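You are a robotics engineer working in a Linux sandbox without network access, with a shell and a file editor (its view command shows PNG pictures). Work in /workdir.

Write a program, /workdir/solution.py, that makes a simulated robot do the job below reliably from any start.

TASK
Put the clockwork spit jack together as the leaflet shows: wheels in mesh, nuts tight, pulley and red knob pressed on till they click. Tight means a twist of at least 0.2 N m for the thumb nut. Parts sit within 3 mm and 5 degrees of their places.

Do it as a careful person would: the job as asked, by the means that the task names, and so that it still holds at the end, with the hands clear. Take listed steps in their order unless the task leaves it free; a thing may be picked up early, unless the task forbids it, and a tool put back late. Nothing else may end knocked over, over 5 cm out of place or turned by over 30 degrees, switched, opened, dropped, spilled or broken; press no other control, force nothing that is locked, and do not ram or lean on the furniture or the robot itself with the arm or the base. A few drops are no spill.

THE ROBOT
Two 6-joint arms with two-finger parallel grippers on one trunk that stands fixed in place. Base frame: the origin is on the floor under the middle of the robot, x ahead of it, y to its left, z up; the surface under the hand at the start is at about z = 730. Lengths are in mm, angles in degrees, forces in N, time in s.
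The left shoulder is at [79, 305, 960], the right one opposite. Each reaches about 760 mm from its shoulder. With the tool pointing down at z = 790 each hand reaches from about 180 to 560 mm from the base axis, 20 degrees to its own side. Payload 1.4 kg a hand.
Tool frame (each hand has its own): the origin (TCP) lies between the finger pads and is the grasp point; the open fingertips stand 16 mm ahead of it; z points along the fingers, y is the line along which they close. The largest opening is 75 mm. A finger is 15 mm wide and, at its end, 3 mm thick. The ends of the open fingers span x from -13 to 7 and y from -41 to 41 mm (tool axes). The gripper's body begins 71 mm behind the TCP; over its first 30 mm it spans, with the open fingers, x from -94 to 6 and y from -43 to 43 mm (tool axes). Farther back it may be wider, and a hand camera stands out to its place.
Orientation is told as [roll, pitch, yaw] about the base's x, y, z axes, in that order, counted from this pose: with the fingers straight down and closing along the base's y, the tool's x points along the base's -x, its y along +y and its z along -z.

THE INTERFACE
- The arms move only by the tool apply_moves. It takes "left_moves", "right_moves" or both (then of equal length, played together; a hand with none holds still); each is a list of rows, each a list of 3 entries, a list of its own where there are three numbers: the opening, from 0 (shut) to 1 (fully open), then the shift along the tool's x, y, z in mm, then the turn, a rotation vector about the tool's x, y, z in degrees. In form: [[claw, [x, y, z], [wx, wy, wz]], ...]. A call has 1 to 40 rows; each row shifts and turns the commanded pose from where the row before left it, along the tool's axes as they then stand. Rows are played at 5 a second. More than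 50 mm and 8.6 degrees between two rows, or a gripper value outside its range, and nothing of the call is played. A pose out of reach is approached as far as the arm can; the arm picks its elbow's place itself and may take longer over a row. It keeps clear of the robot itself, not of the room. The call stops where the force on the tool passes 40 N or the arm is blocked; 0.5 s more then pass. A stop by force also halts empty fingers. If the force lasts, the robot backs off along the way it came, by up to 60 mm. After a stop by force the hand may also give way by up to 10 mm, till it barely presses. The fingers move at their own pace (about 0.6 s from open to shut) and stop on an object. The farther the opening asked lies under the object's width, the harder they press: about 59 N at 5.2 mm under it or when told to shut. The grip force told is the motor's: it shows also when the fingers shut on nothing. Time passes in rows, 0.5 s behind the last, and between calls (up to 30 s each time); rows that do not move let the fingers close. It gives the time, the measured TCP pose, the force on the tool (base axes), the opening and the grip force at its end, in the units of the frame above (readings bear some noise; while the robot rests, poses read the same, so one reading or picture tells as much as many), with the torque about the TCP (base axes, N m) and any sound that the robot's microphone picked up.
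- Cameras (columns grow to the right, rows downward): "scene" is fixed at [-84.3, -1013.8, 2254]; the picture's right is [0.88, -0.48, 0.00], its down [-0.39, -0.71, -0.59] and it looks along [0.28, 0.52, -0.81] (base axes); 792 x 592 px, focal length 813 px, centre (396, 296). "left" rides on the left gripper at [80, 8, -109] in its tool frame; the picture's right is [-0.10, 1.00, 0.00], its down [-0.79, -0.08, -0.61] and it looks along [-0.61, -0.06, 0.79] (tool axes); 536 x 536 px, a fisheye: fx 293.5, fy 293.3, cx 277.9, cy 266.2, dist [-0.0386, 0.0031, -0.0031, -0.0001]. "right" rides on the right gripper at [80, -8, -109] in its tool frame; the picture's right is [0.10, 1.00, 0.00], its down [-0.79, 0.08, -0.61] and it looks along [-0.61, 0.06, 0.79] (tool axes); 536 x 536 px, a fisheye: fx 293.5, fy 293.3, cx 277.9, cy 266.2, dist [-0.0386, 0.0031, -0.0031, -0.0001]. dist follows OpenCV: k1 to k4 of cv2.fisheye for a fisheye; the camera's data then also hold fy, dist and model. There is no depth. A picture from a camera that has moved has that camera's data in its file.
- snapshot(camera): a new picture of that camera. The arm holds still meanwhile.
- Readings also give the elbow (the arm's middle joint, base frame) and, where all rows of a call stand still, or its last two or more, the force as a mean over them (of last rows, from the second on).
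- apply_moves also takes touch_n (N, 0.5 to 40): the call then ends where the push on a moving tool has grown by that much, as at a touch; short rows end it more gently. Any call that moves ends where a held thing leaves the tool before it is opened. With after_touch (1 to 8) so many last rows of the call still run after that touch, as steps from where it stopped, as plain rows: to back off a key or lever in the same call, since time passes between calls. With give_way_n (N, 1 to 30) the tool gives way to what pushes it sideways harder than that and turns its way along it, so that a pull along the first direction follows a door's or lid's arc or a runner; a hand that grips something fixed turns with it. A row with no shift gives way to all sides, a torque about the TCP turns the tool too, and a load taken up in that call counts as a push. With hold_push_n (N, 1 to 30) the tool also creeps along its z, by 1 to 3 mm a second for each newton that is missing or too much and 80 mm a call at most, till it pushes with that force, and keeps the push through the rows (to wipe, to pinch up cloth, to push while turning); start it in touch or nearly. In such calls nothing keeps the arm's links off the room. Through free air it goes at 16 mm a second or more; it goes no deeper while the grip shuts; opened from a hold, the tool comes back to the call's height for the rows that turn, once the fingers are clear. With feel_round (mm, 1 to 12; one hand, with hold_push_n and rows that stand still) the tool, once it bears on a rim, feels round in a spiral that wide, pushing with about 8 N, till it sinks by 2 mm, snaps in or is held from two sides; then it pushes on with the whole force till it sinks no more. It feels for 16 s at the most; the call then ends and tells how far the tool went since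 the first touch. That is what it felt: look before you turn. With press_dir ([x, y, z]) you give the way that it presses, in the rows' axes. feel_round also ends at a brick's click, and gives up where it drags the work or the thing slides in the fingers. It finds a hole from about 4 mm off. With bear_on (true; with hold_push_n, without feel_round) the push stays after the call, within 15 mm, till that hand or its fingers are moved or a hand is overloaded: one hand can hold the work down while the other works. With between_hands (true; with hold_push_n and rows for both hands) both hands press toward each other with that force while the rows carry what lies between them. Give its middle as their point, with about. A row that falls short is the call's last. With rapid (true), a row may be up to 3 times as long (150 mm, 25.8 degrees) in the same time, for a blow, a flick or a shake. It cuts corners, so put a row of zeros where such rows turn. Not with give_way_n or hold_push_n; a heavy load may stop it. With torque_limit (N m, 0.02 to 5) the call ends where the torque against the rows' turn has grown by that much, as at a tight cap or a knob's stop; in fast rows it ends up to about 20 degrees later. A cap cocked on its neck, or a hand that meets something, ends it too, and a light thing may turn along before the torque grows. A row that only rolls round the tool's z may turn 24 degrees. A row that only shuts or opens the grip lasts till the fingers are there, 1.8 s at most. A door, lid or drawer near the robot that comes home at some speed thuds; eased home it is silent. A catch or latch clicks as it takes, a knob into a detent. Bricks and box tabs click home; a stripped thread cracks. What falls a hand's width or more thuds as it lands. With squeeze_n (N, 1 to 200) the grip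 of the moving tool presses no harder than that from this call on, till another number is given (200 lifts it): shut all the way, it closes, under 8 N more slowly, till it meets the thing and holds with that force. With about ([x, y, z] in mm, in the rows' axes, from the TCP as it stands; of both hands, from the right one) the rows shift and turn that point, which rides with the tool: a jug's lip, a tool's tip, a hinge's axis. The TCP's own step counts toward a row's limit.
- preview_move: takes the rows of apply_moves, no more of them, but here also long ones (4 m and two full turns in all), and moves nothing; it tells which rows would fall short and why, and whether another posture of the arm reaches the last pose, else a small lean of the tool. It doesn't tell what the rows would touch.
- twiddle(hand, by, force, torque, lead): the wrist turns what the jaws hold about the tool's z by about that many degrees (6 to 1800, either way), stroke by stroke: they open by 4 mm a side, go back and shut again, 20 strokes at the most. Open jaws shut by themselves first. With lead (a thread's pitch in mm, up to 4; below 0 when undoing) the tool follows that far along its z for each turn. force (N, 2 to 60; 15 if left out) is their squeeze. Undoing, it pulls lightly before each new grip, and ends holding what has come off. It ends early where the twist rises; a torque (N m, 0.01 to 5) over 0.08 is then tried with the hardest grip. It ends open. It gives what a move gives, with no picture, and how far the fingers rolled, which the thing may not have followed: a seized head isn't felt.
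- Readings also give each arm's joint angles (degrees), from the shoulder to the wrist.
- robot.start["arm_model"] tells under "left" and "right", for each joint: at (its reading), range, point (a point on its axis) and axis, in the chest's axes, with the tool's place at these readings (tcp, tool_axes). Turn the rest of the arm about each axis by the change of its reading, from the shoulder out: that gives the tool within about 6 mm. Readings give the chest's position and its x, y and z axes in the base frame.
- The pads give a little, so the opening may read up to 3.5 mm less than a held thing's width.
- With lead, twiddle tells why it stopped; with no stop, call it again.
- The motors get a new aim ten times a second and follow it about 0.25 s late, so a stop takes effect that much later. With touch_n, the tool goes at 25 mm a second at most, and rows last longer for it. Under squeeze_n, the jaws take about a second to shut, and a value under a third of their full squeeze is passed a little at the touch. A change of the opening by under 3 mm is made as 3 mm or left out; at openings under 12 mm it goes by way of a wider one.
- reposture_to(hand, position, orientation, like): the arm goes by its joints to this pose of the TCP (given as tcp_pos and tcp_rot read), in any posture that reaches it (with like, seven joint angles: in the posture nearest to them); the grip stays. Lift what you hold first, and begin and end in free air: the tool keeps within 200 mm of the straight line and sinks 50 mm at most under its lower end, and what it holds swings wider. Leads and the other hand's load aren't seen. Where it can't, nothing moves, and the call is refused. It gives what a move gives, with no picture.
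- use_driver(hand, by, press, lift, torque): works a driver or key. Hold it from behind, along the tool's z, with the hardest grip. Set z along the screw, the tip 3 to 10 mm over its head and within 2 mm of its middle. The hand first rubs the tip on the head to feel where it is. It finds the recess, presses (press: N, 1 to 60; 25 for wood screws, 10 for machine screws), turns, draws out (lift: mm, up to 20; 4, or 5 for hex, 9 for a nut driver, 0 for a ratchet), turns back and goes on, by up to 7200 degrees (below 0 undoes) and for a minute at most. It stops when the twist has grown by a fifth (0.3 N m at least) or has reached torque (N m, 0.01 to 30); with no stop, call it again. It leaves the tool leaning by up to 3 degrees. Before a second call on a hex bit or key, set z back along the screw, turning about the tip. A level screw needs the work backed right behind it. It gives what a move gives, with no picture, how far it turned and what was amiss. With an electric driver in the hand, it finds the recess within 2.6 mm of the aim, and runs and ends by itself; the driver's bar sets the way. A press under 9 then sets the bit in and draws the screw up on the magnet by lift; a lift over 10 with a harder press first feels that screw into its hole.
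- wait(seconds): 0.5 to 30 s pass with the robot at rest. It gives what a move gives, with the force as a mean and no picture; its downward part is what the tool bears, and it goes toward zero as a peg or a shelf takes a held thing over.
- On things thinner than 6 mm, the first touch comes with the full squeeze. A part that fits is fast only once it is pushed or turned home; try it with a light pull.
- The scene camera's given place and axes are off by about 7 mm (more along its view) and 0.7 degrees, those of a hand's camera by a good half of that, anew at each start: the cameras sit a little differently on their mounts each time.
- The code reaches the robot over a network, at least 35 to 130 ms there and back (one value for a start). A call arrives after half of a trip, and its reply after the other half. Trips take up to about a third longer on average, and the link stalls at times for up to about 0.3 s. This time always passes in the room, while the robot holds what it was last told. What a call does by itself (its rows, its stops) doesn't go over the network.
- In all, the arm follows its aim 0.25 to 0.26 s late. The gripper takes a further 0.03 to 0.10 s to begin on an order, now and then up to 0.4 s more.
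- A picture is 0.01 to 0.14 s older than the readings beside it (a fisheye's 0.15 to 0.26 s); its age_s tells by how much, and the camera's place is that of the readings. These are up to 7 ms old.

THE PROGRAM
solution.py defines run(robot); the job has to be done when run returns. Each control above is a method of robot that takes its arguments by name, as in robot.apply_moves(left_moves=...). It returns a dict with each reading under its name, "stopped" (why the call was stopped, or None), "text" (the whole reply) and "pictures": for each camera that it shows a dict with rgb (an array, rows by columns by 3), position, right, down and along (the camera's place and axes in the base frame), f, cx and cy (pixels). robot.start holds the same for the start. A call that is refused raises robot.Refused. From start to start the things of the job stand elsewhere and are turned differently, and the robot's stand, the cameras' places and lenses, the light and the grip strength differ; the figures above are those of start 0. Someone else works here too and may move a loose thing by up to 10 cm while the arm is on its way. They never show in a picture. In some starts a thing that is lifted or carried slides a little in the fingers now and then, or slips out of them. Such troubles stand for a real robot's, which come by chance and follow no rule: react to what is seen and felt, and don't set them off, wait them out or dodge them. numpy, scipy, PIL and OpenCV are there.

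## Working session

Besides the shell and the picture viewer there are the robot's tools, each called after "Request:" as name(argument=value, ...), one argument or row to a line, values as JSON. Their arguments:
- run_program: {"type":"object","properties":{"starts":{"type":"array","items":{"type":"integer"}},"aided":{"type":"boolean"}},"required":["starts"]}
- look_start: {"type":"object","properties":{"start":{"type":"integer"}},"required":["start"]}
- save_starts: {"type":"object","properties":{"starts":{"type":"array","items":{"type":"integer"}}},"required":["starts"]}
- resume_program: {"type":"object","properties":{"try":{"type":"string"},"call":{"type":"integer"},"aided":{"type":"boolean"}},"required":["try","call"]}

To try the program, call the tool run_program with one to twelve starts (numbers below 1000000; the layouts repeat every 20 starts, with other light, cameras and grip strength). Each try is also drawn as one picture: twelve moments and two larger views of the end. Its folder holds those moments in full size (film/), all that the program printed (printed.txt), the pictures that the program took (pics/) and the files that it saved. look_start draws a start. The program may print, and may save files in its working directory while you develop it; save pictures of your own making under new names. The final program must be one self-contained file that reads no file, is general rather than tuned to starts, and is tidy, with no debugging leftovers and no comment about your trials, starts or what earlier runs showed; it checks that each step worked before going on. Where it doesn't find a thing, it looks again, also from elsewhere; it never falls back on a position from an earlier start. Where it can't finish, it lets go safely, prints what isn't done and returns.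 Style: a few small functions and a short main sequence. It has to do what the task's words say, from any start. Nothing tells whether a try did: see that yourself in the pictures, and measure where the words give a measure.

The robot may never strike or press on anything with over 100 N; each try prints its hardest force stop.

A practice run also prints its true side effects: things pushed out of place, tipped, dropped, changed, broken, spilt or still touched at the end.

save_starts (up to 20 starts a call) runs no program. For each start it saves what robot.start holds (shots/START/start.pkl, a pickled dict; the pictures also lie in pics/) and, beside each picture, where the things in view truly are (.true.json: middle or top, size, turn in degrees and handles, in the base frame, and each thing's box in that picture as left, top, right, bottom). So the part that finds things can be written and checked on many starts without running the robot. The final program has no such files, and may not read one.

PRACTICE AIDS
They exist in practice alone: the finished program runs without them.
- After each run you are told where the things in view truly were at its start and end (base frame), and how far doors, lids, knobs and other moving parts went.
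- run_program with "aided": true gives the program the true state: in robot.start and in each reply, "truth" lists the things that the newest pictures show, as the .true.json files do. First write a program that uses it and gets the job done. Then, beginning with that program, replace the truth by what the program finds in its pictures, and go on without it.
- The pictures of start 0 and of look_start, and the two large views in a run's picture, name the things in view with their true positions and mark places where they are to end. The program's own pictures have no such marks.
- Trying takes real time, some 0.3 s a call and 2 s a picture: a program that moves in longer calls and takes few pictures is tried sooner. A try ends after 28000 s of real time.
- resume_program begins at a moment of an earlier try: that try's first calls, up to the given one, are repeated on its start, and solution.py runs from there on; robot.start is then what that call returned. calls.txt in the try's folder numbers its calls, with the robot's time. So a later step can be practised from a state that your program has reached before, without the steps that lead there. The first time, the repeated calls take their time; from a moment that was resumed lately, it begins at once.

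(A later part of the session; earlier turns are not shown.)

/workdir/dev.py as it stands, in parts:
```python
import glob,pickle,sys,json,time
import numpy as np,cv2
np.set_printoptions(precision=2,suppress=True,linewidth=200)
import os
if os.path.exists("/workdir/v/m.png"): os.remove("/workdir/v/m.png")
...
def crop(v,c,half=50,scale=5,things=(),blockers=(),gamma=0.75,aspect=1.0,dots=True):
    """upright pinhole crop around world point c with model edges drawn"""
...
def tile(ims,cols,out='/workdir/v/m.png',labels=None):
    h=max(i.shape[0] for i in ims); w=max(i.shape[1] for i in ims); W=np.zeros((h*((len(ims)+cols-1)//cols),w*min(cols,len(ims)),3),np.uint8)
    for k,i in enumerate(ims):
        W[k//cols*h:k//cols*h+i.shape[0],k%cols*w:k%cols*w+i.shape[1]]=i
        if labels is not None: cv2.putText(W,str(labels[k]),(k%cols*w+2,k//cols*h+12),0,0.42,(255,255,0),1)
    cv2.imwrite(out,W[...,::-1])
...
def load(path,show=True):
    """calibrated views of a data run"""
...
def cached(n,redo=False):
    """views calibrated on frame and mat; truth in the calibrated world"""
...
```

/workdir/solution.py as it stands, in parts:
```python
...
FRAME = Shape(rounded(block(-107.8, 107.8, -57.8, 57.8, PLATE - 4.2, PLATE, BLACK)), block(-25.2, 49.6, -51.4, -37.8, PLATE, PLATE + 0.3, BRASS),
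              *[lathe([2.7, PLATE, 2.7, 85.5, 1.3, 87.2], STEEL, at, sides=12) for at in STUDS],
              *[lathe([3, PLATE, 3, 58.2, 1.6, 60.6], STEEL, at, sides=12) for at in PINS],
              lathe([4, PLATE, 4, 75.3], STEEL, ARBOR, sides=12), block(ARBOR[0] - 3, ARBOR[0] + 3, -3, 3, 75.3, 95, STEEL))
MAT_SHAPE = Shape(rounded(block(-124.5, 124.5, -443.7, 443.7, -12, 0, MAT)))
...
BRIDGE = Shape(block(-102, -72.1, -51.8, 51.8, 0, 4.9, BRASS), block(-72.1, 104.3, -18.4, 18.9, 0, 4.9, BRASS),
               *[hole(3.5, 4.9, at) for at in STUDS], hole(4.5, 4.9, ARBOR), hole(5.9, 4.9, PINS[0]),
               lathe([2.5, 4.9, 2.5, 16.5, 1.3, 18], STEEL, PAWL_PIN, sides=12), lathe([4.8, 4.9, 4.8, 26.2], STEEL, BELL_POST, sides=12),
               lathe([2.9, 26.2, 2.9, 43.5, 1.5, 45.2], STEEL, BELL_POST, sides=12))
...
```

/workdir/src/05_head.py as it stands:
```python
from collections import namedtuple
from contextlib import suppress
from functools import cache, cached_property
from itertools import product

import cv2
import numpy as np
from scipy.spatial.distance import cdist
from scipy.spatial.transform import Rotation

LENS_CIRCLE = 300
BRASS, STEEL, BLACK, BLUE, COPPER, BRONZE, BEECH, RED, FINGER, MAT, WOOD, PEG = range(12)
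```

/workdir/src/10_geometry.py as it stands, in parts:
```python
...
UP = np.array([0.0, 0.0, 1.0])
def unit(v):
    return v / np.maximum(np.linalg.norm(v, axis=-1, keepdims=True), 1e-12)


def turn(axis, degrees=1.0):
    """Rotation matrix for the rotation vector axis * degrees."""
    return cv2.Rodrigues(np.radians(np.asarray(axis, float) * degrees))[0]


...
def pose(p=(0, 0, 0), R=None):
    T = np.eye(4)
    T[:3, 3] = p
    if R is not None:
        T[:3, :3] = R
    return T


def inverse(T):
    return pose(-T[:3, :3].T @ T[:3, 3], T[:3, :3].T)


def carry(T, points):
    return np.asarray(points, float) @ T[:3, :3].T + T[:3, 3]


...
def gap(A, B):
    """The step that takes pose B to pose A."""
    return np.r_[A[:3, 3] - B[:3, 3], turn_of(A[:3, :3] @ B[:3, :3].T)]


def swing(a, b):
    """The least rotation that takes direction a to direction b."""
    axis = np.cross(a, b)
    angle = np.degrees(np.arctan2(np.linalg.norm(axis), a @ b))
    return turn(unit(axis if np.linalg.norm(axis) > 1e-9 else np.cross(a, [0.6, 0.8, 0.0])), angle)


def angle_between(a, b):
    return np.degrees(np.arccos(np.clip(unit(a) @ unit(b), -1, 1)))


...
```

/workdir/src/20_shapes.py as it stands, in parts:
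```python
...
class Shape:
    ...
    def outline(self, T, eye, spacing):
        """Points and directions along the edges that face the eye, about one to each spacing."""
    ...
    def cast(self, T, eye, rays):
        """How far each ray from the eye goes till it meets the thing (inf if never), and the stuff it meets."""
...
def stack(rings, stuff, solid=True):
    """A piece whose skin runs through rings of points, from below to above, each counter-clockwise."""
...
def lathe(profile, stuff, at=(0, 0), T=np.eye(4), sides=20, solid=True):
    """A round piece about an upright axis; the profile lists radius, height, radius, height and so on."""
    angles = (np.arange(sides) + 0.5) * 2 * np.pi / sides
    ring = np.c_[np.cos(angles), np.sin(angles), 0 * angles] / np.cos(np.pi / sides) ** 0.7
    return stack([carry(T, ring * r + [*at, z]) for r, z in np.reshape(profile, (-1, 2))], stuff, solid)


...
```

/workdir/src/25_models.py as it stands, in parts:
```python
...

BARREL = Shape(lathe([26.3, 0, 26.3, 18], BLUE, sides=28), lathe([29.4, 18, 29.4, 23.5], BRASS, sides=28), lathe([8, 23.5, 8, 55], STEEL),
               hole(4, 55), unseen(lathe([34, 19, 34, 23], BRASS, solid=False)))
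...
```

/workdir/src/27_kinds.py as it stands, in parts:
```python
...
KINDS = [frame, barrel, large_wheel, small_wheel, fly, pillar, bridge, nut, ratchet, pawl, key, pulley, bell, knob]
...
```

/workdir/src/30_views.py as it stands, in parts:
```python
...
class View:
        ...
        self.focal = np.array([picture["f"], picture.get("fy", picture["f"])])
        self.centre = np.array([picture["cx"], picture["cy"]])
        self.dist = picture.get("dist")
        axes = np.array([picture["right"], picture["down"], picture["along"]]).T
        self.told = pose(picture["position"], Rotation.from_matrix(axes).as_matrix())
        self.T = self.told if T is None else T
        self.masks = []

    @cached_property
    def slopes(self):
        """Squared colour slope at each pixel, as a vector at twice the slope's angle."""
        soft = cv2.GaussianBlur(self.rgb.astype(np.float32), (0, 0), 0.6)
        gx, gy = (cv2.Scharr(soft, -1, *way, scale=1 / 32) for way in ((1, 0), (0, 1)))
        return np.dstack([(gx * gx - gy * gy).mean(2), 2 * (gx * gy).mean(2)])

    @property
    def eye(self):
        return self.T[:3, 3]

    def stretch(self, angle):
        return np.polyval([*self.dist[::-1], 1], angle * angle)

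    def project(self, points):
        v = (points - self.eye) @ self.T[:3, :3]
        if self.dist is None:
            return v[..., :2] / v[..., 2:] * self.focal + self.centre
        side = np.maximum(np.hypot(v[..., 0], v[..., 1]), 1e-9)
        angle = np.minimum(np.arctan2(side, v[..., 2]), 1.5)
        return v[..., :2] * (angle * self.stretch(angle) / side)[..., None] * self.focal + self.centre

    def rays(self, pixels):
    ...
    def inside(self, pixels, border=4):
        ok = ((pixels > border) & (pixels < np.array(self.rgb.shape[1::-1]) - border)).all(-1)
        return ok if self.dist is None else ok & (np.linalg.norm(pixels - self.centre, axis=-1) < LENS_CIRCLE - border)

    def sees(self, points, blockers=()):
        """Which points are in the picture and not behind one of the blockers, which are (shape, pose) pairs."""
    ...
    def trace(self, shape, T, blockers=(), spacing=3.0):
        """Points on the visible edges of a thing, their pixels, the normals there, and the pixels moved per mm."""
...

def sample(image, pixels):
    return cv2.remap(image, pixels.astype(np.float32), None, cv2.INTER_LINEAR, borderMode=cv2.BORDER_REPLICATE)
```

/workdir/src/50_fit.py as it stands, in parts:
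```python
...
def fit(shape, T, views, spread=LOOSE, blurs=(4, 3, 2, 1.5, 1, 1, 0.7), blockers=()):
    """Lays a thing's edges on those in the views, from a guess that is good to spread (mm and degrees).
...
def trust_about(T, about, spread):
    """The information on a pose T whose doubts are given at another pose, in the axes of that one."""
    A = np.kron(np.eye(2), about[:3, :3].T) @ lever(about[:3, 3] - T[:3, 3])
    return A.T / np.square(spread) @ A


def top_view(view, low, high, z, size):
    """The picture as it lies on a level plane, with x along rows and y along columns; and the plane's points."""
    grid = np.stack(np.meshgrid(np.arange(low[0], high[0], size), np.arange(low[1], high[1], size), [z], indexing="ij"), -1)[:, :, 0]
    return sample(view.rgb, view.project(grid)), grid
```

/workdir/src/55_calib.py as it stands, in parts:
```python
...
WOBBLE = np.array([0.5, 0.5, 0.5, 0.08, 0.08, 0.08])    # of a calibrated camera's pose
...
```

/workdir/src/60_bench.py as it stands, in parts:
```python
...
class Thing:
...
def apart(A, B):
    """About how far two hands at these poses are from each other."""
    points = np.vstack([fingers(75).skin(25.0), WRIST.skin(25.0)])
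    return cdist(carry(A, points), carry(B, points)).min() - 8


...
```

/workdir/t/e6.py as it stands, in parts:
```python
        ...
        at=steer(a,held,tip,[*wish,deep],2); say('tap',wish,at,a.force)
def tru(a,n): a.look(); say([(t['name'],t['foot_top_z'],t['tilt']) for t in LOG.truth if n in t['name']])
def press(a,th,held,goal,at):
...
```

```bash
cd /workdir && cat >> src/55_calib.py <<'EOF'


def steadied(view, mat):
    """The view, placed as the mat and its pegs have it."""
    T = fit(mat.shape, mat.T, [view], trust_about(mat.T, view.T, 1.5 * WOBBLE), (4, 3, 2, 1.5, 1))[0]
    view.T = mat.T @ inverse(T) @ view.T
    return view
EOF
cat > _s.py <<'EOF'
from dev import *
OUT=[]
for n in range(int(sys.argv[1]),20,2):
    A,V,F,M,th=cached(n); E={}; dz=[]; mat=Thing(MAT_SHAPE,M); V=[steadied(v,mat) for v in V]
    for v in V:
        v.soft=np.log(cv2.GaussianBlur(v.rgb.astype(np.float32),(0,0),.8)+8)
        P=carry(M,np.c_[np.random.uniform(-110,110,2000),np.random.uniform(-430,430,2000),np.zeros(2000)]); P=P[v.sees(P,[(FRAME,F)])&(np.linalg.norm(P-v.eye,axis=1)<450)]
        c=sample(v.soft,v.project(P)[None])[0]; v.white=np.median(c,0); OUT.append((n,MAT,c[:200]-v.white))
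        P=carry(M,np.c_[np.random.uniform(-240,-135,1000),np.random.uniform(-530,530,1000),np.full(1000,-12)]); P=P[v.sees(P)&(np.linalg.norm(P-v.eye,axis=1)<450)]
        if len(P): OUT.append((n,WOOD,sample(v.soft,v.project(P)[None])[0][:200]-v.white))
    for t in th:
        k=t['kind']
        if k in(frame,bridge) or t.get('tilt',0)>1: continue
        R=turn(UP,t['yaw']); T=pose(t['c']-R@k.shape.middle,R); T[2,3]=t['foot_top_z'][0]; c=t['c']
        vs=[v for v in V if np.linalg.norm(v.eye-c)<330 and v.sees(c[None])[0] and v.inside(v.project(c),30)]
        T,sc,_=fit(k.shape,T,vs,np.array([5,5,.01,.01,.01,5])); dz.append(fit(k.shape,T,vs,np.array([5,5,5,.01,.01,5]))[0][2,3]-T[2,3])
        for v in vs:
            T1,sc,_=fit(k.shape,T,[v],np.array([5,5,.01,.01,.01,.01]))
            if sc>.4:
                E.setdefault(V.index(v),[]).append(gap(T1,T)[:2])
                px=v.project(c)+np.stack(np.meshgrid(*[np.arange(-50,50.)]*2),-1); stuff=k.shape.cast(T1,v.eye,v.rays(px.reshape(-1,2)))[1].reshape(100,100); im=sample(v.soft,px)-v.white
                for s in np.unique(stuff[stuff>=0]):
                    m=cv2.erode((stuff==s).astype(np.uint8),np.ones((3,3)))>0; c_=im[m]; OUT.append((n,s+(20 if k is ratchet else 30 if k is pawl else 0),c_[np.random.permutation(len(c_))[:150]]))
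    e=np.linalg.norm(np.concatenate(list(E.values())),axis=1)
    print(n,'err',np.percentile(e,[50,90,100]),'dz',np.percentile(dz,[0,50,100]),[(i,np.median(x,0).round(1).tolist(),len(x)) for i,x in E.items() if np.linalg.norm(np.median(x,0))>2.2],flush=True)
pickle.dump(OUT,open(f'v/col{sys.argv[1]}.pkl','wb'))
EOF
export OMP_NUM_THREADS=1 OPENBLAS_NUM_THREADS=1; time (python3 _s.py 0 > v/o0.txt & python3 _s.py 1 > v/o1.txt; wait); cat v/o0.txt v/o1.txt | grep -E 'err|unseen'
cat > _t.py <<'EOF'
from dev import *
O=pickle.load(open('v/col0.pkl','rb'))+pickle.load(open('v/col1.pkl','rb')); ims=[];lab=[]
nm=dict(enumerate('BRASS, STEEL, BLACK, BLUE, COPPER, BRONZE, BEECH, RED, FINGER, MAT, WOOD'.split(', ')))|{23:'ratchet',31:'pawl'}
for s in nm:
    c=[x for n,k,x in O if k==s]
    if not c: continue
    c=np.concatenate(c); f=np.c_[c[:,0]-c[:,1],c[:,1]-c[:,2],c.mean(1)]; print(nm[s],len(f),np.median(f,0),f.std(0))
    for a,b,r in((0,1,[[-.6,1.4],[-.6,1.4]]),(2,1,[[-2.6,.4],[-.6,1.4]])):
        h=np.histogram2d(f[:,a],f[:,b],220,r)[0]; im=np.dstack([(255*(h/h.max())**.35).astype(np.uint8)[::-1]]*3).copy(); im[:,66,0]=120; im[220-int(220*(0-r[0][0])/(r[0][1]-r[0][0])),:,0]=120; im[0]=im[:,0]=90
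        ims.append(im); lab.append(nm[s]+(' r-g/g-b',' lum/g-b')[a//2])
tile(ims,8,labels=lab)
EOF
python3 _t.py
```

```text
0 err [0.45 0.87 2.3 ] dz [-0.7  -0.05  0.92] []
2 err [0.42 1.11 4.02] dz [-1.69 -0.08  0.32] [(22, [1.1, -3.9], 1)]
4 err [0.5  0.85 1.56] dz [-0.85 -0.13  0.68] []
6 err [0.46 1.23 2.83] dz [-1.28  0.11  0.4 ] [(22, [0.2, -2.8], 1)]
8 err [0.45 0.9  1.4 ] dz [-0.65 -0.06  0.68] []
10 err [0.42 1.   1.88] dz [-1.62 -0.35  0.5 ] []
12 err [0.45 0.92 1.75] dz [-1.96 -0.08  0.72] []
14 err [0.46 1.11 2.19] dz [-1.41  0.36  4.46] []
16 err [0.48 1.15 1.96] dz [-1.08 -0.47  0.42] []
18 err [0.4  1.   1.74] dz [-1.24 -0.22  0.18] []
1 err [0.5  0.99 5.43] dz [-1.35 -0.19  0.32] [(34, [5.2, 1.7], 1), (21, [0.7, -2.7], 1)]
3 err [0.44 1.06 1.9 ] dz [-1.22 -0.21  0.57] []
5 err [0.5  1.17 1.85] dz [-1.95 -0.18  0.57] []
7 err [0.36 0.9  1.67] dz [-0.61 -0.2   0.51] []
9 err [0.53 1.48 3.03] dz [-1.99 -0.8   0.57] [(21, [-0.3, -2.3], 2), (12, [-2.3, 1.1], 2)]
11 err [0.4  0.79 1.42] dz [-1.28 -0.23  0.34] []
13 err [0.37 0.96 1.59] dz [-1.88 -0.09  0.34] []
15 err [0.45 1.12 2.1 ] dz [-1.25 -0.17  1.25] []
17 err [0.48 1.2  2.01] dz [-1.78  0.06  0.63] []
19 err [0.37 1.05 2.09] dz [-1.43 -0.13  0.62] []
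BRASS 101587 [ 0.25  0.66 -0.9 ] [0.09 0.2  0.41]
STEEL 99334 [ 0.04  0.03 -0.51] [0.07 0.12 0.4 ]
BLACK 12300 [ 0.13  0.07 -1.72] [0.08 0.1  0.37]
BLUE 14850 [ 0.01  0.   -1.52] [0.11 0.17 0.32]
COPPER 13075 [ 0.66  0.46 -1.25] [0.17 0.15 0.32]
BRONZE 28350 [ 0.29  0.45 -0.99] [0.11 0.16 0.45]
BEECH 5400 [ 0.25  0.41 -0.44] [0.05 0.07 0.29]
RED 3505 [ 0.86  0.04 -1.05] [0.23 0.09 0.38]
MAT 143247 [-0. -0. -0.] [0.09 0.19 0.37]
WOOD 121356 [ 0.23  0.31 -0.37] [0.06 0.07 0.22]
ratchet 7650 [-0.11 -0.19 -1.41] [0.04 0.06 0.49]
pawl 19514 [ 0.03 -0.02 -0.56] [0.04 0.07 0.4 ]
real	0m31.220s
user	0m59.124s
sys	0m0.726s
```

View /workdir/v/m.png

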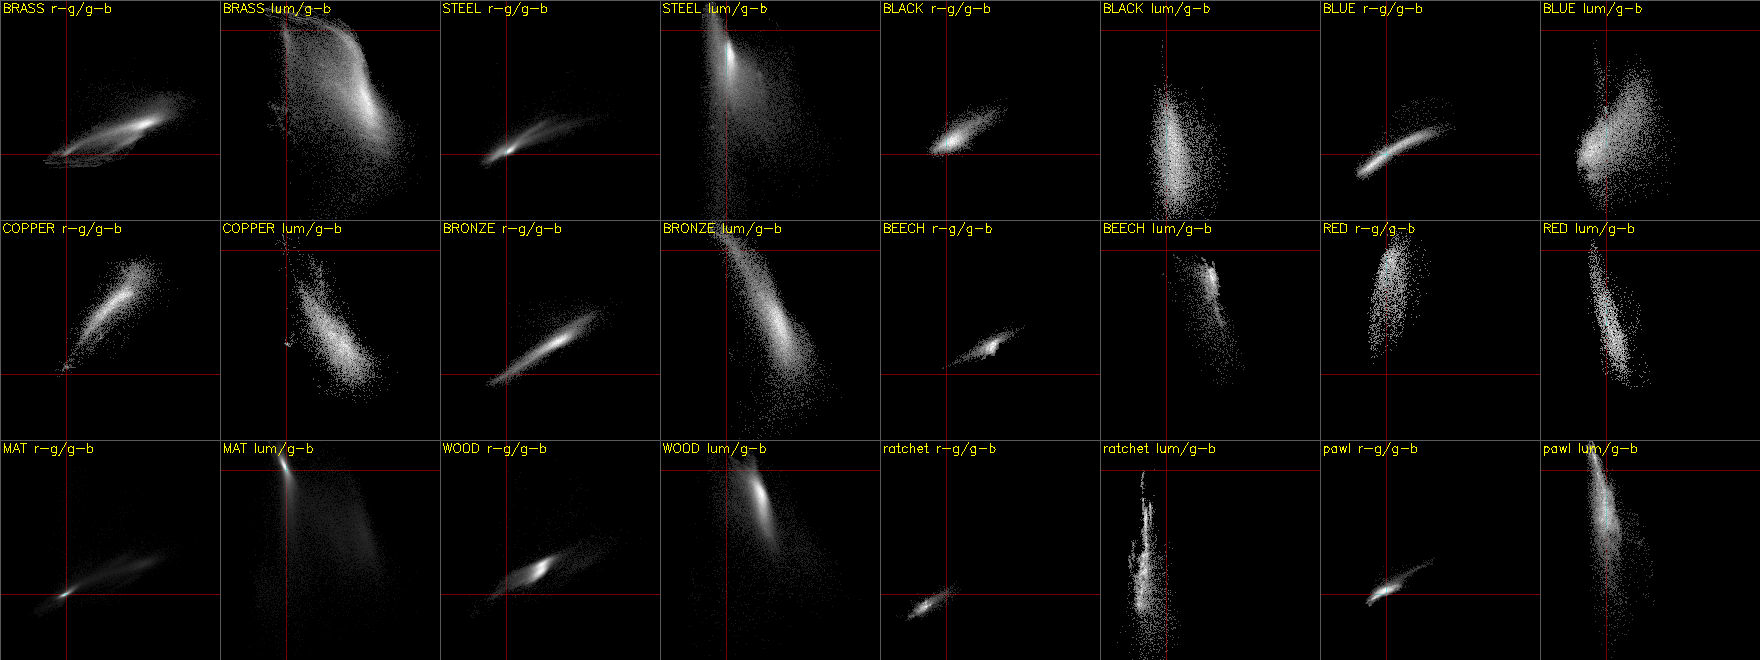

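```bash
cd /workdir && python3 - <<'EOF'
s=open('src/30_views.py').read()
s=s.replace('''    @cached_property
    def slopes(self):
        """Squared colour slope at each pixel, as a vector at twice the slope's angle."""
        soft = cv2.GaussianBlur(self.rgb.astype(np.float32), (0, 0), 0.6)
        gx, gy = (cv2.Scharr(soft, -1, *way, scale=1 / 32) for way in ((1, 0), (0, 1)))
        return np.dstack([(gx * gx - gy * gy).mean(2), 2 * (gx * gy).mean(2)])
''','''    @cached_property
    def slopes(self):
        return slopes_of(self.rgb)

    def tints(self):
        """Redness, yellowness, brightness and grain at each pixel, all as logarithms."""
        red, green, blue = cv2.split(np.log(cv2.GaussianBlur(self.rgb.astype(np.float32), (0, 0), 0.8) + 8))
        grain = cv2.GaussianBlur(np.log(np.sqrt(np.linalg.norm(self.slopes, axis=2)) + 1), (0, 0), 1.5)
        return np.dstack([red - green - 0.38 * (green - blue), green - blue, (red + green + blue) / 3, grain])
''')
s=s.replace('''def sample(image, pixels):''','''def slopes_of(rgb):
    """Squared colour slope at each pixel, as a vector at twice the slope's angle."""
    soft = cv2.GaussianBlur(rgb.astype(np.float32), (0, 0), 0.6)
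    gx, gy = (cv2.Scharr(soft, -1, *way, scale=1 / 32) for way in ((1, 0), (0, 1)))
    return np.dstack([(gx * gx - gy * gy).mean(2), 2 * (gx * gy).mean(2)])


def sample(image, pixels):''')
open('src/30_views.py','w').write(s)
s=open('src/25_models.py').read()
s=s.replace("lathe([26.3, 0, 26.3, 18], BLUE, sides=28)","lathe([26.3, 0, 26.3, 18], BLACK, sides=28)")
open('src/25_models.py','w').write(s)
EOF
cat > _s.py <<'EOF'
from dev import *
OUT=[]
for n in range(int(sys.argv[1]),20,2):
    A,V,F,M,th=cached(n); mat=Thing(MAT_SHAPE,M); V=[steadied(v,mat) for v in V]
    pickle.dump([v.T for v in V],open(f'v/T{n}.pkl','wb'))
    things=[]
    for t in th:
        k=t['kind']
        if k in(frame,) or t.get('tilt',0)>1: continue
        R=turn(UP,t['yaw']); T=pose(t['c']-R@k.shape.middle,R); T[2,3]=t['foot_top_z'][0]; c=t['c']
        vs=[v for v in V if np.linalg.norm(v.eye-c)<330 and v.sees(c[None])[0] and v.inside(v.project(c),30)]
        things.append((k,fit(k.shape,T,vs,np.array([5,5,.01,.01,.01,5]))[0],vs))
    bl=[(k.shape,T) for k,T,_ in things]+[(FRAME,F)]
    for v in V:
        v.soft=v.tints()
        P=carry(M,np.c_[np.random.uniform(-115,115,2000),np.random.uniform(-430,430,2000),np.zeros(2000)]); P=P[v.sees(P,bl)&(np.linalg.norm(P-v.eye,axis=1)<400)]
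        v.m=sample(v.soft,v.project(P)[None])[0]
    for a in A.values(): a.white=np.median(np.concatenate([v.m for v in V if v.arm is a]),0); print(n,a.white); a.white[3]=0
    for v in V:
        OUT.append((n,MAT,v.m[:200]-v.arm.white))
        P=carry(M,np.c_[np.random.uniform(-240,-135,1000),np.random.uniform(-530,530,1000),np.full(1000,-12)]); P=P[v.sees(P,bl)&(np.linalg.norm(P-v.eye,axis=1)<400)]
        if len(P): OUT.append((n,WOOD,sample(v.soft,v.project(P)[None])[0][:200]-v.arm.white))
    for k,T,vs in things:
        for v in vs if k is not bridge else []:
            px=v.project(carry(T,k.shape.middle))+np.stack(np.meshgrid(*[np.arange(-50,50.)]*2),-1); stuff=k.shape.cast(T,v.eye,v.rays(px.reshape(-1,2)))[1].reshape(100,100); im=sample(v.soft,px)-v.arm.white
            for s in np.unique(stuff[stuff>=0]):
                m=cv2.erode((stuff==s).astype(np.uint8),np.ones((3,3)))>0; c_=im[m]; OUT.append((n,s,c_[np.random.permutation(len(c_))[:150]]))
pickle.dump(OUT,open(f'v/col{sys.argv[1]}.pkl','wb'))
EOF
export OMP_NUM_THREADS=1 OPENBLAS_NUM_THREADS=1; time (python3 _s.py 0 > v/o0.txt & python3 _s.py 1 > v/o1.txt; wait); head -20 v/o0.txt
cat > _t.py <<'EOF'
from dev import *
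O=pickle.load(open('v/col0.pkl','rb'))+pickle.load(open('v/col1.pkl','rb')); ims=[];lab=[]
nm=dict(enumerate('BRASS, STEEL, BLACK, BLUE, COPPER, BRONZE, BEECH, RED, FINGER, MAT, WOOD'.split(', ')))
for s in nm:
    c=[x for n,k,x in O if k==s]
    if not c: continue
    f=np.concatenate(c); p=np.percentile(f,[2,16,50,84,98],0); print(nm[s],len(f),p[2],(p[3]-p[1])/2,p[0],p[4])
EOF
python3 _t.py
```

```text
0 [0.02 0.11 5.23 0.78]
0 [0.01 0.13 5.39 0.88]
2 [-0.    0.13  5.22  0.78]
2 [0.04 0.13 5.37 0.81]
4 [-0.02  0.1   5.35  0.8 ]
4 [0.01 0.12 5.33 0.85]
6 [-0.    0.14  5.12  0.77]
6 [0.03 0.16 5.27 0.89]
8 [0.01 0.18 5.29 0.7 ]
8 [-0.02  0.19  5.27  0.7 ]
10 [0.01 0.13 5.28 0.91]
10 [-0.    0.11  5.31  0.82]
12 [0.03 0.13 5.27 0.83]
12 [0.04 0.13 5.3  0.93]
14 [0.05 0.18 5.25 0.92]
14 [0.05 0.18 4.99 0.67]
16 [0.03 0.17 5.28 0.72]
16 [0.02 0.16 5.27 0.7 ]
18 [0.01 0.17 5.37 0.78]
18 [-0.01  0.14  5.32  0.96]Traceback (most recent call last):
  File "/workdir/_s.py", line 1, in <module>
    from dev import *
  File "/workdir/dev.py", line 5, in <module>
    if os.path.exists("/workdir/v/m.png"): os.remove("/workdir/v/m.png")
                                           ~~~~~~~~~^^^^^^^^^^^^^^^^^^^^
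FileNotFoundError: [Errno 2] No such file or directory: '/workdir/v/m.png'

real	0m23.520s
user	0m23.276s
sys	0m0.328s
Traceback (most recent call last):
  File "/workdir/_t.py", line 7, in <module>
    f=np.concatenate(c); p=np.percentile(f,[2,16,50,84,98],0); print(nm[s],len(f),p[2],(p[3]-p[1])/2,p[0],p[4])
ValueError: all the input array dimensions except for the concatenation axis must match exactly, but along dimension 1, the array at index 0 has size 4 and the array at index 363 has size 3
```

```bash
cd /workdir && sed -i 's|^if os.path.exists("/workdir/v/m.png"): os.remove("/workdir/v/m.png")|try: os.remove("/workdir/v/m.png")\nexcept OSError: pass|' dev.py && export OMP_NUM_THREADS=1 OPENBLAS_NUM_THREADS=1; python3 _s.py 1 > v/o1.txt; python3 _t.py
```

```text
BRASS 112542 [ 0.01  0.66 -0.94  1.81] [0.04 0.18 0.42 0.72] [-0.12  0.04 -1.69  0.68] [ 0.14  0.91 -0.02  3.14]
STEEL 130718 [ 0.03  0.04 -0.56  2.11] [0.03 0.09 0.32 0.67] [-0.01 -0.13 -1.67  0.95] [0.14 0.41 0.13 3.42]
BLACK 27567 [ 0.05  0.06 -1.63  2.21] [0.08 0.14 0.37 0.62] [-0.09 -0.19 -2.41  0.93] [ 0.22  0.4  -0.82  3.29]
BLUE 15900 [-0.04 -0.19 -1.59  1.23] [0.03 0.05 0.42 0.67] [-0.1  -0.29 -2.44  0.41] [ 0.03  0.   -0.49  2.73]
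COPPER 13299 [ 0.48  0.47 -1.28  2.07] [0.1  0.15 0.3  0.62] [ 0.19  0.15 -1.83  0.95] [ 0.73  0.74 -0.44  3.16]
BRONZE 28350 [ 0.11  0.46 -0.99  2.23] [0.04 0.14 0.42 0.75] [-0.02  0.01 -1.83  1.05] [0.24 0.71 0.14 3.43]
BEECH 5400 [ 0.1   0.43 -0.49  1.32] [0.03 0.06 0.29 0.67] [ 0.03  0.22 -1.44  0.5 ] [ 0.17  0.55 -0.26  2.76]
RED 3499 [ 0.85  0.06 -1.11  2.38] [0.24 0.09 0.39 0.5 ] [ 0.32 -0.1  -1.82  1.3 ] [ 1.15  0.28 -0.17  3.27]
MAT 141635 [ 0.   -0.   -0.    0.84] [0.01 0.03 0.15 0.61] [-0.01 -0.04 -0.76  0.33] [0.04 0.11 0.17 2.93]
WOOD 109643 [ 0.11  0.32 -0.39  0.83] [0.04 0.04 0.19 0.33] [ 0.03  0.18 -0.95  0.42] [ 0.18  0.42 -0.1   2.53]
```

```bash
cd /workdir && cat >> dev.py <<'EOF'
def scene(n):
    A,V,F,M,th=cached(n)
    for v,T in zip(V,pickle.load(open(f'/workdir/v/T{n}.pkl','rb'))): v.T=T
    return A,V,F,M,th
EOF
cat > src/57_find.py <<'EOF'
# ---------------------------------------------------------------- telling the parts apart

# For each stuff, the mean of its tints against the mat's, and their spread.
TINTS = np.array([[(0.01, 0.66, -0.94, 1.8), (0.04, 0.17, 0.42, 0.7)], [(0.03, 0.04, -0.56, 2.1), (0.03, 0.10, 0.35, 0.6)],
                  [(0.05, 0.06, -1.70, 2.0), (0.08, 0.14, 0.37, 0.7)], [(-0.04, -0.19, -1.5, 1.3), (0.03, 0.06, 0.45, 0.7)],
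                  [(0.48, 0.47, -1.28, 2.1), (0.10, 0.15, 0.30, 0.6)], [(0.11, 0.46, -0.99, 2.2), (0.04, 0.14, 0.42, 0.7)],
                  [(0.10, 0.44, -0.49, 1.4), (0.03, 0.06, 0.29, 0.6)], [(0.85, 0.06, -1.11, 2.4), (0.22, 0.09, 0.39, 0.6)],
                  [(0.00, 0.01, -0.10, 0.8), (0.02, 0.04, 0.25, 0.35)], [(0.11, 0.32, -0.42, 0.85), (0.04, 0.05, 0.24, 0.35)]], np.float32)


def white_of(views, mat):
    """The mat's tints in the pictures of one camera."""
    points = carry(mat.T, [[x, y, 0] for x in range(-110, 111, 20) for y in range(-430, 431, 20)])
    tints = np.concatenate([sample(view.tints(), view.project(points)[None])[0][view.sees(points)] for view in views])
    return np.median(tints, 0) * np.float32([1, 1, 1, 0])


def stuffs_in(view):
    """For every other pixel, how likely it is to show each stuff."""
    tints = (view.tints() - view.arm.white)[::2, ::2]
    odds = np.dstack([1 / np.prod((1 + ((tints - mean) / spread) ** 2 / 5) ** 3 * spread, 2) for mean, spread in TINTS])
    return odds / odds.sum(2, keepdims=True)
EOF
cat > _t.py <<'EOF'
from dev import *
ims=[]
for n in (5,9,14):
    A,V,F,M,th=scene(n); mat=Thing(MAT_SHAPE,M); t0=time.time()
    for a in A.values(): a.white=white_of([v for v in V if v.arm is a][:6],mat)
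    b=[t for t in th if t['kind'] is bridge][0]; known=[(FRAME,F),(BRIDGE,M@pose(np.array(BLOCKS)-[0,-1.15,0],turn(UP,-90)))]
    g=carry(M,np.stack(np.meshgrid(np.arange(-240,170,2.),np.arange(-560,560,2.),[-6,6,20,34],indexing='ij'),-1)); S=0;W=0
    px=np.stack(np.meshgrid(*[np.arange(0,536,2.)]*2),-1).reshape(-1,2)
    for v in V:
        p=stuffs_in(v); fg=1-p[...,8:].sum(2); rays=v.rays(px); free=v.inside(px)
        for s,T in [(s,v.T@X) for s,X in v.masks]+known: free[free]=np.isinf(s.cast(T,v.eye,rays[free])[0])
        free=cv2.erode(free.reshape(268,268).astype(np.float32),np.ones((3,3)))
        u=v.project(g).reshape(len(g),-1,2)/2; w=sample(free,u).reshape(g.shape[:3])*np.clip((400-np.linalg.norm(g-v.eye,axis=-1))/100,0,1)
        S=S+w*sample(fg,u).reshape(g.shape[:3]); W=W+w
    o=(S/(W+.5)); o=cv2.GaussianBlur(o,(0,0),1.5).max(2); print(time.time()-t0)
    im=cv2.applyColorMap((o*255).astype(np.uint8),cv2.COLORMAP_TURBO)[...,::-1]; im=cv2.resize(im,None,fx=2,fy=2)
    for t in th:
        c=carry(inverse(M),t['c']); cv2.putText(im,t['kind'].name[:4],(int(c[1]+560)+12,int(c[0]+240)),0,.4,(255,255,255),1)
    ims.append(im)
tile(ims,1)
EOF
sed -i 's/^BRASS, STEEL, BLACK, BLUE, COPPER, BRONZE, BEECH, RED, FINGER, MAT, WOOD, PEG = range(12)/BRASS, STEEL, BLACK, BLUE, COPPER, BRONZE, BEECH, RED, MAT, WOOD, FINGER, PEG = range(12)/' src/05_head.py; python3 _t.py
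```

```text
5.074578285217285
4.9501953125
5.130765914916992
```

View /workdir/v/m.png

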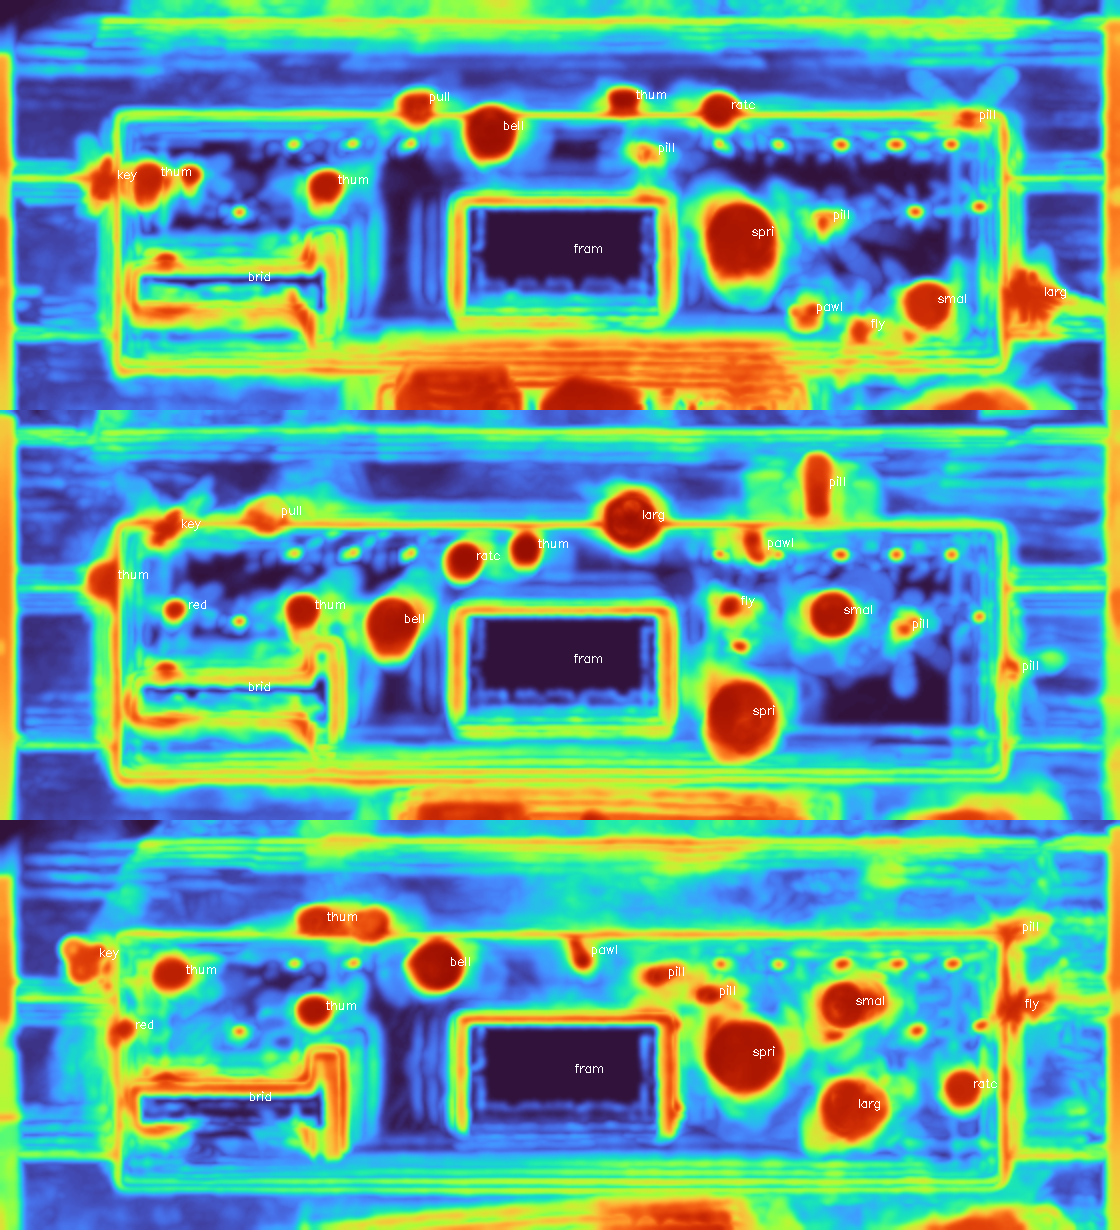

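```bash
cd /workdir && python3 - <<'EOF'
s=open('src/57_find.py').read()
s=s[:s.index('def stuffs_in')]+'''@lru_cache(40)
def stuffs_in(view):
    """For every other pixel, how much speaks for each stuff, from -1 to 1; last, how likely it isn't mat or table."""
    tints = (view.tints() - view.arm.white)[::2, ::2]
    odds = np.dstack([1 / np.prod((1 + ((tints - mean) / spread) ** 2 / 5) ** 3 * spread, 2) for mean, spread in TINTS])
    odds /= odds.sum(2, keepdims=True)
    clues = np.dstack([np.clip(np.log(odds[..., :MAT] + 1e-6) / 2.5 + 1, -1, 1), odds[..., :MAT].sum(2)])
    return (100 * clues).astype(np.int8)


def pick_out(image, pixels):
    column, row = np.clip(pixels.round().astype(int), 0, len(image) - 1).transpose(-1, *range(pixels.ndim - 1))
    return image[row, column]


def clutter(views, grid, bodies):
    """How surely something besides the bodies stands on each point of a level grid."""
    points = grid[:, :, None] + np.outer([-6, 6, 20, 34], UP)
    pixels, votes, voters = np.indices((268, 268)).T.reshape(-1, 2) * 2.0, 0, 0
    for view in views:
        free = view.sees(view.eye + 900 * view.rays(pixels), bodies[1:]).reshape(268, 268).astype(np.uint8)
        column, row = (view.trace(*bodies[0], spacing=1.5)[1] / 2).round().astype(int).T
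        free[row, column] = 0
        at = view.project(points) / 2
        weight = pick_out(cv2.erode(free, np.ones((5, 5))), at) * np.clip((400 - np.linalg.norm(points - view.eye, axis=-1)) / 100, 0, 1)
        votes, voters = votes + weight * pick_out(stuffs_in(view)[..., -1], at) / 100, voters + weight
    share = cv2.GaussianBlur(votes, (0, 0), 1.2) / (cv2.GaussianBlur(voters, (0, 0), 1.2) + 0.5)
    return cv2.GaussianBlur(np.maximum(share.max(2), 1.3 * share.mean(2)), (0, 0), 1)


def directions(step):
    """Unit vectors all round, about so many degrees apart."""
    tilts = np.linspace(0, 180, 2 * round(90 / step) + 1)
    return np.array([turn(UP, azimuth) @ turn([0, 1, 0], tilt)[:, 2] for tilt in tilts
                     for azimuth in np.linspace(0, 360, int(360 / step * np.sin(np.radians(tilt))) + 1, endpoint=False)])


@cache
def attitudes(kind):
    """The axes that a part may have, closely enough for a first match."""
    step, spins = (8 if kind.shape.radius > 22 else 12), (1 if len(kind.spins) > 2 else 18 // len(kind.spins))
    upright = [turn(UP, yaw) for yaw in range(0, 360 // len(kind.spins), 5 if spins > 1 else 360)]
    return np.array(upright + [swing(UP, way) @ turn(UP, 20 * k) for way in directions(step)[1:] for k in range(spins)], np.float32)


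@cache
def looks(kind):
    """From each of the SIGHTS: points on the part's edges and their directions, points on its faces and their stuffs, and what each counts."""
    shape, found = kind.shape, []
    for way in SIGHTS:
        eye, step = shape.middle + 300 * way, shape.radius / 12
        points, along = shape.outline(np.eye(4), eye, step)
        shown = shape.cast(np.eye(4), eye, unit(points - eye))[0] > np.linalg.norm(points - eye, axis=1) - 0.8
        rays = unit(shape.middle + (np.indices((25, 25, 1)).T.reshape(-1, 3) - [12, 12, 0]) @ swing(UP, way).T * step - eye)
        depth, stuff = shape.cast(np.eye(4), eye, rays)
        edge, face = (np.flatnonzero(ok)[np.linspace(0, ok.sum() - 1, count).astype(int)] for ok, count in ((shown, 56), (stuff >= 0, 28)))
        found.append((np.vstack([points[edge], eye + rays[face] * depth[face, None]]), along[edge], stuff[face],
                      [shown.sum() * step / 56, (stuff >= 0).sum() * step ** 2 / 28 / FACE_AREA]))
    return [np.array(column, np.float32) for column in zip(*found)]


def evidence(view, centre, blockers):
    """On a level plane round the centre, what speaks for edges in eight directions and for each stuff."""
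    picture, grid = top_view(view, centre[:2] - (HALF + 0.25) * CELL, centre[:2] + (HALF - 0.5) * CELL, centre[2], CELL / 2)
    slopes, grid = slopes_of(picture), grid[::2, ::2] + [CELL / 4, CELL / 4, 0]
    angles = np.arange(8) * np.pi / 4
    across = np.maximum(2 * slopes @ np.float32([np.cos(angles), -np.sin(angles)]) - np.linalg.norm(slopes, axis=2, keepdims=True), 0)
    edges = cv2.GaussianBlur(across / (across + 3.5 ** 2), (0, 0), 1.0)[1::2, 1::2] / 2 + cv2.GaussianBlur(across / (across + 3.5 ** 2), (0, 0), 1.0)[::2, ::2] / 2
    edges = 2 * (edges - 0.7 * cv2.GaussianBlur(edges, (0, 0), 2.5)) - 0.2
    free = view.sees((1.2 * grid - 0.2 * view.eye).reshape(-1, 3), blockers).reshape(grid.shape[:2])
    return (np.dstack([60 * edges, 0.6 * pick_out(stuffs_in(view), view.project(grid) / 2)[..., :MAT]]) * free[..., None]).transpose(2, 0, 1).astype(np.int8, order="C")


def support(kind, poses, view, maps, centre):
    """For each pose and each level shift of it, how many millimetres of edge, or their worth in faces, bear it out."""
    R, eye = poses[:, :3, :3], view.eye.astype(np.float32)
    sights = (np.einsum("nji,nj->ni", R, eye - poses[:, :3, 3]) - kind.shape.middle) @ SIGHTS.T
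    points, along, stuff, worth = (column[sights.argmax(1)] for column in looks(kind))
    rays, along = points @ R.transpose(0, 2, 1) + poses[:, None, :3, 3] - eye, along @ R.transpose(0, 2, 1)
    slant = rays[..., :2] / rays[..., 2:]
    cells = np.clip((eye[:2] + slant * (centre[2] - eye[2]) - centre[:2]) / CELL + (HALF - SHIFT + 0.5), 0, 2 * (HALF - SHIFT) - 1).astype(int)
    along = along[..., :2] - slant[:, :along.shape[1]] * along[..., 2:]
    channel = np.c_[np.round(np.arctan2(along[..., 1], along[..., 0]) * 8 / np.pi) % 8, 8 + stuff].astype(int)
    windows = sliding_window_view(maps, (2 * SHIFT + 1,) * 2, (1, 2))[channel, cells[..., 0], cells[..., 1]]
    return sum(part.sum(1, dtype=np.int16) * (worth[:, k, None, None] / 60) for k, part in enumerate(np.split(windows, [along.shape[1]], 1)))


def matches(kind, centre, floors, maps):
    """The best few poses of a part that rests on one of the floors near the centre, with their support."""
    R = attitudes(kind)
    poses = np.tile(np.eye(4, dtype=np.float32), (len(floors), len(R), 1, 1))
    poses[..., :3, :3], poses[..., :2, 3] = R, centre[:2] - (R @ kind.shape.middle)[:, :2]
    poses[..., 2, 3] = np.subtract.outer(floors, (R[:, 2] @ kind.shape.corners.T).min(1))
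    poses, scores = poses.reshape(-1, 4, 4), 0
    for k, (view, found) in enumerate(maps):
        scores = scores + np.concatenate([support(kind, part, view, found, centre) for part in np.array_split(poses, len(poses) // 300 + 1)])
        best = np.argsort(-scores.max((1, 2)))[:max(30, len(poses) // (4 if k else 1))]
        poses, scores = poses[best], scores[best]
    shifts = np.transpose(np.unravel_index(scores.reshape(len(poses), -1).argmax(1), scores.shape[1:])) - SHIFT
    poses[:, :2, 3] += shifts * CELL
    return poses.astype(float), scores.max((1, 2)) / len(maps)


def best_views(views, point, count=6):
    """The views that show a point nearest and from the most sides."""
    around = point + 22 * np.vstack([np.eye(3), -np.eye(3)])
    merits = {view: view.sees(around).mean() ** 2 / np.linalg.norm(view.eye - point) ** 2 for view in views}
    chosen = []
    while len(chosen) < count and max(merits.values(), default=0) > 450 ** -2:
        chosen.append(max(merits, key=merits.get))
        merits = {view: merit * min(1, 0.5 + angle_between(view.eye - point, chosen[-1].eye - point) / 60) for view, merit in merits.items() if view not in chosen}
    return chosen
'''
s=s.replace('''

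def white_of''','''CELL, HALF, SHIFT = 1.6, 50, 8    # the maps' cell in mm, their half width in cells, and how many cells a match may shift
FACE_AREA = 8.0                   # square millimetres of face that count like one millimetre of edge


def white_of''')
s=s.replace('''@cache
def attitudes''','''SIGHTS = directions(14)


@cache
def attitudes''')
open('src/57_find.py','w').write(s)
s=open('src/05_head.py').read()
s=s.replace("import cache, cached_property","import cache, cached_property, lru_cache").replace("import numpy as np\n","import numpy as np\nfrom numpy.lib.stride_tricks import sliding_window_view\n")
open('src/05_head.py','w').write(s)
EOF
cat > _t.py <<'EOF'
from dev import *
ims=[]
for n in (5,):
    A,V,F,M,th=scene(n); mat=Thing(MAT_SHAPE,M); t0=time.time()
    for a in A.values(): a.white=white_of([v for v in V if v.arm is a][:6],mat)
    known=[(FRAME,F),(BRIDGE,M@pose(np.array(BLOCKS)-[0,-1.15,0],turn(UP,-90)))]
    P=[k for k in KINDS if k not in(frame,bridge)]
    for k in P: looks(k); attitudes(k)
    print(time.time()-t0)
    for t in th:
        if t['kind'] in(frame,bridge): continue
        t0=time.time(); c=np.r_[t['c'][:2]+np.random.uniform(-5,5,2),755]; vs=best_views(V,c); maps=[(v,evidence(v,c,known)) for v in vs]; t1=time.time()
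        R=sorted([(k,*matches(k,c,[730,742],maps)) for k in P],key=lambda r:-r[2][0])
        k,T,s=R[0]; print(t['kind'].name,t['tilt'],len(vs),'->',[(r[0].name,round(r[2][0])) for r in R[:3]],round(angle_between(T[0,:3,2],UP)),carry(T[0],k.shape.middle)-t['c'],round(t1-t0,2),round(time.time()-t1,2))
        ims+=[crop(v,t['c'],45,2.5,[(k.shape,T[0])]) for v in vs[:2]]
tile(ims,8)
EOF
python3 _t.py
```

```text
3.110741138458252
spring barrel 0 6 -> [('spring barrel', 345), ('large wheel', 122), ('small wheel', 83)] 0 [-0.26 -0.34  0.47] 0.43 2.08
large wheel 60 5 -> [('large wheel', 132), ('small wheel', 75), ('bell', 43)] 57 [ 1.37  2.03 -0.3 ] 0.29 1.92
small wheel 0 5 -> [('small wheel', 137), ('pillar', 31), ('large wheel', 31)] 0 [0.51 1.49 0.45] 0.07 1.99
fly 0 5 -> [('fly', 155), ('pillar', 60), ('pawl', 32)] 0 [-0.73  0.79  0.46] 0.07 2.04
pillar 0 6 -> [('pillar', 129), ('fly', 46), ('pawl', 33)] 0 [-0.51 -0.48 -0.04] 0.07 2.05
pillar 0 6 -> [('pillar', 135), ('fly', 48), ('pawl', 39)] 0 [ 0.88 -0.62 -0.04] 0.08 2.0
pillar 0 6 -> [('pillar', 123), ('fly', 53), ('pawl', 41)] 180 [ 0.04 -1.7  -0.02] 0.3 1.83
ratchet 34 6 -> [('ratchet', 69), ('pawl', 39), ('pillar', 14)] 146 [-0.72  0.77 -0.51] 0.12 1.77
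pawl 0 6 -> [('pawl', 95), ('pillar', 31), ('fly', 8)] 0 [-0.68  1.25  0.46] 0.09 2.0
key 0 5 -> [('key', 99), ('bell', 73), ('pawl', 21)] 0 [-0.09 -0.2   0.23] 0.36 1.99
bell 0 6 -> [('bell', 215), ('pulley', 51), ('pawl', 24)] 0 [-1.25 -0.14  0.19] 0.36 2.06
thumb nut 90 6 -> [('thumb nut', 53), ('pawl', 21), ('pulley', 11)] 90 [-0.68 -1.72 -0.33] 0.14 1.93
thumb nut 0 6 -> [('thumb nut', 109), ('pawl', 20), ('pillar', 18)] 0 [ 0.61 -1.01  0.5 ] 0.31 1.91
thumb nut 0 5 -> [('thumb nut', 107), ('pillar', 39), ('pawl', 34)] 0 [ 0.01 -0.56  0.51] 0.08 1.88
pulley 90 6 -> [('pulley', 51), ('pawl', 28), ('pillar', 20)] 79 [-1.8   0.55  1.03] 0.11 1.88
```

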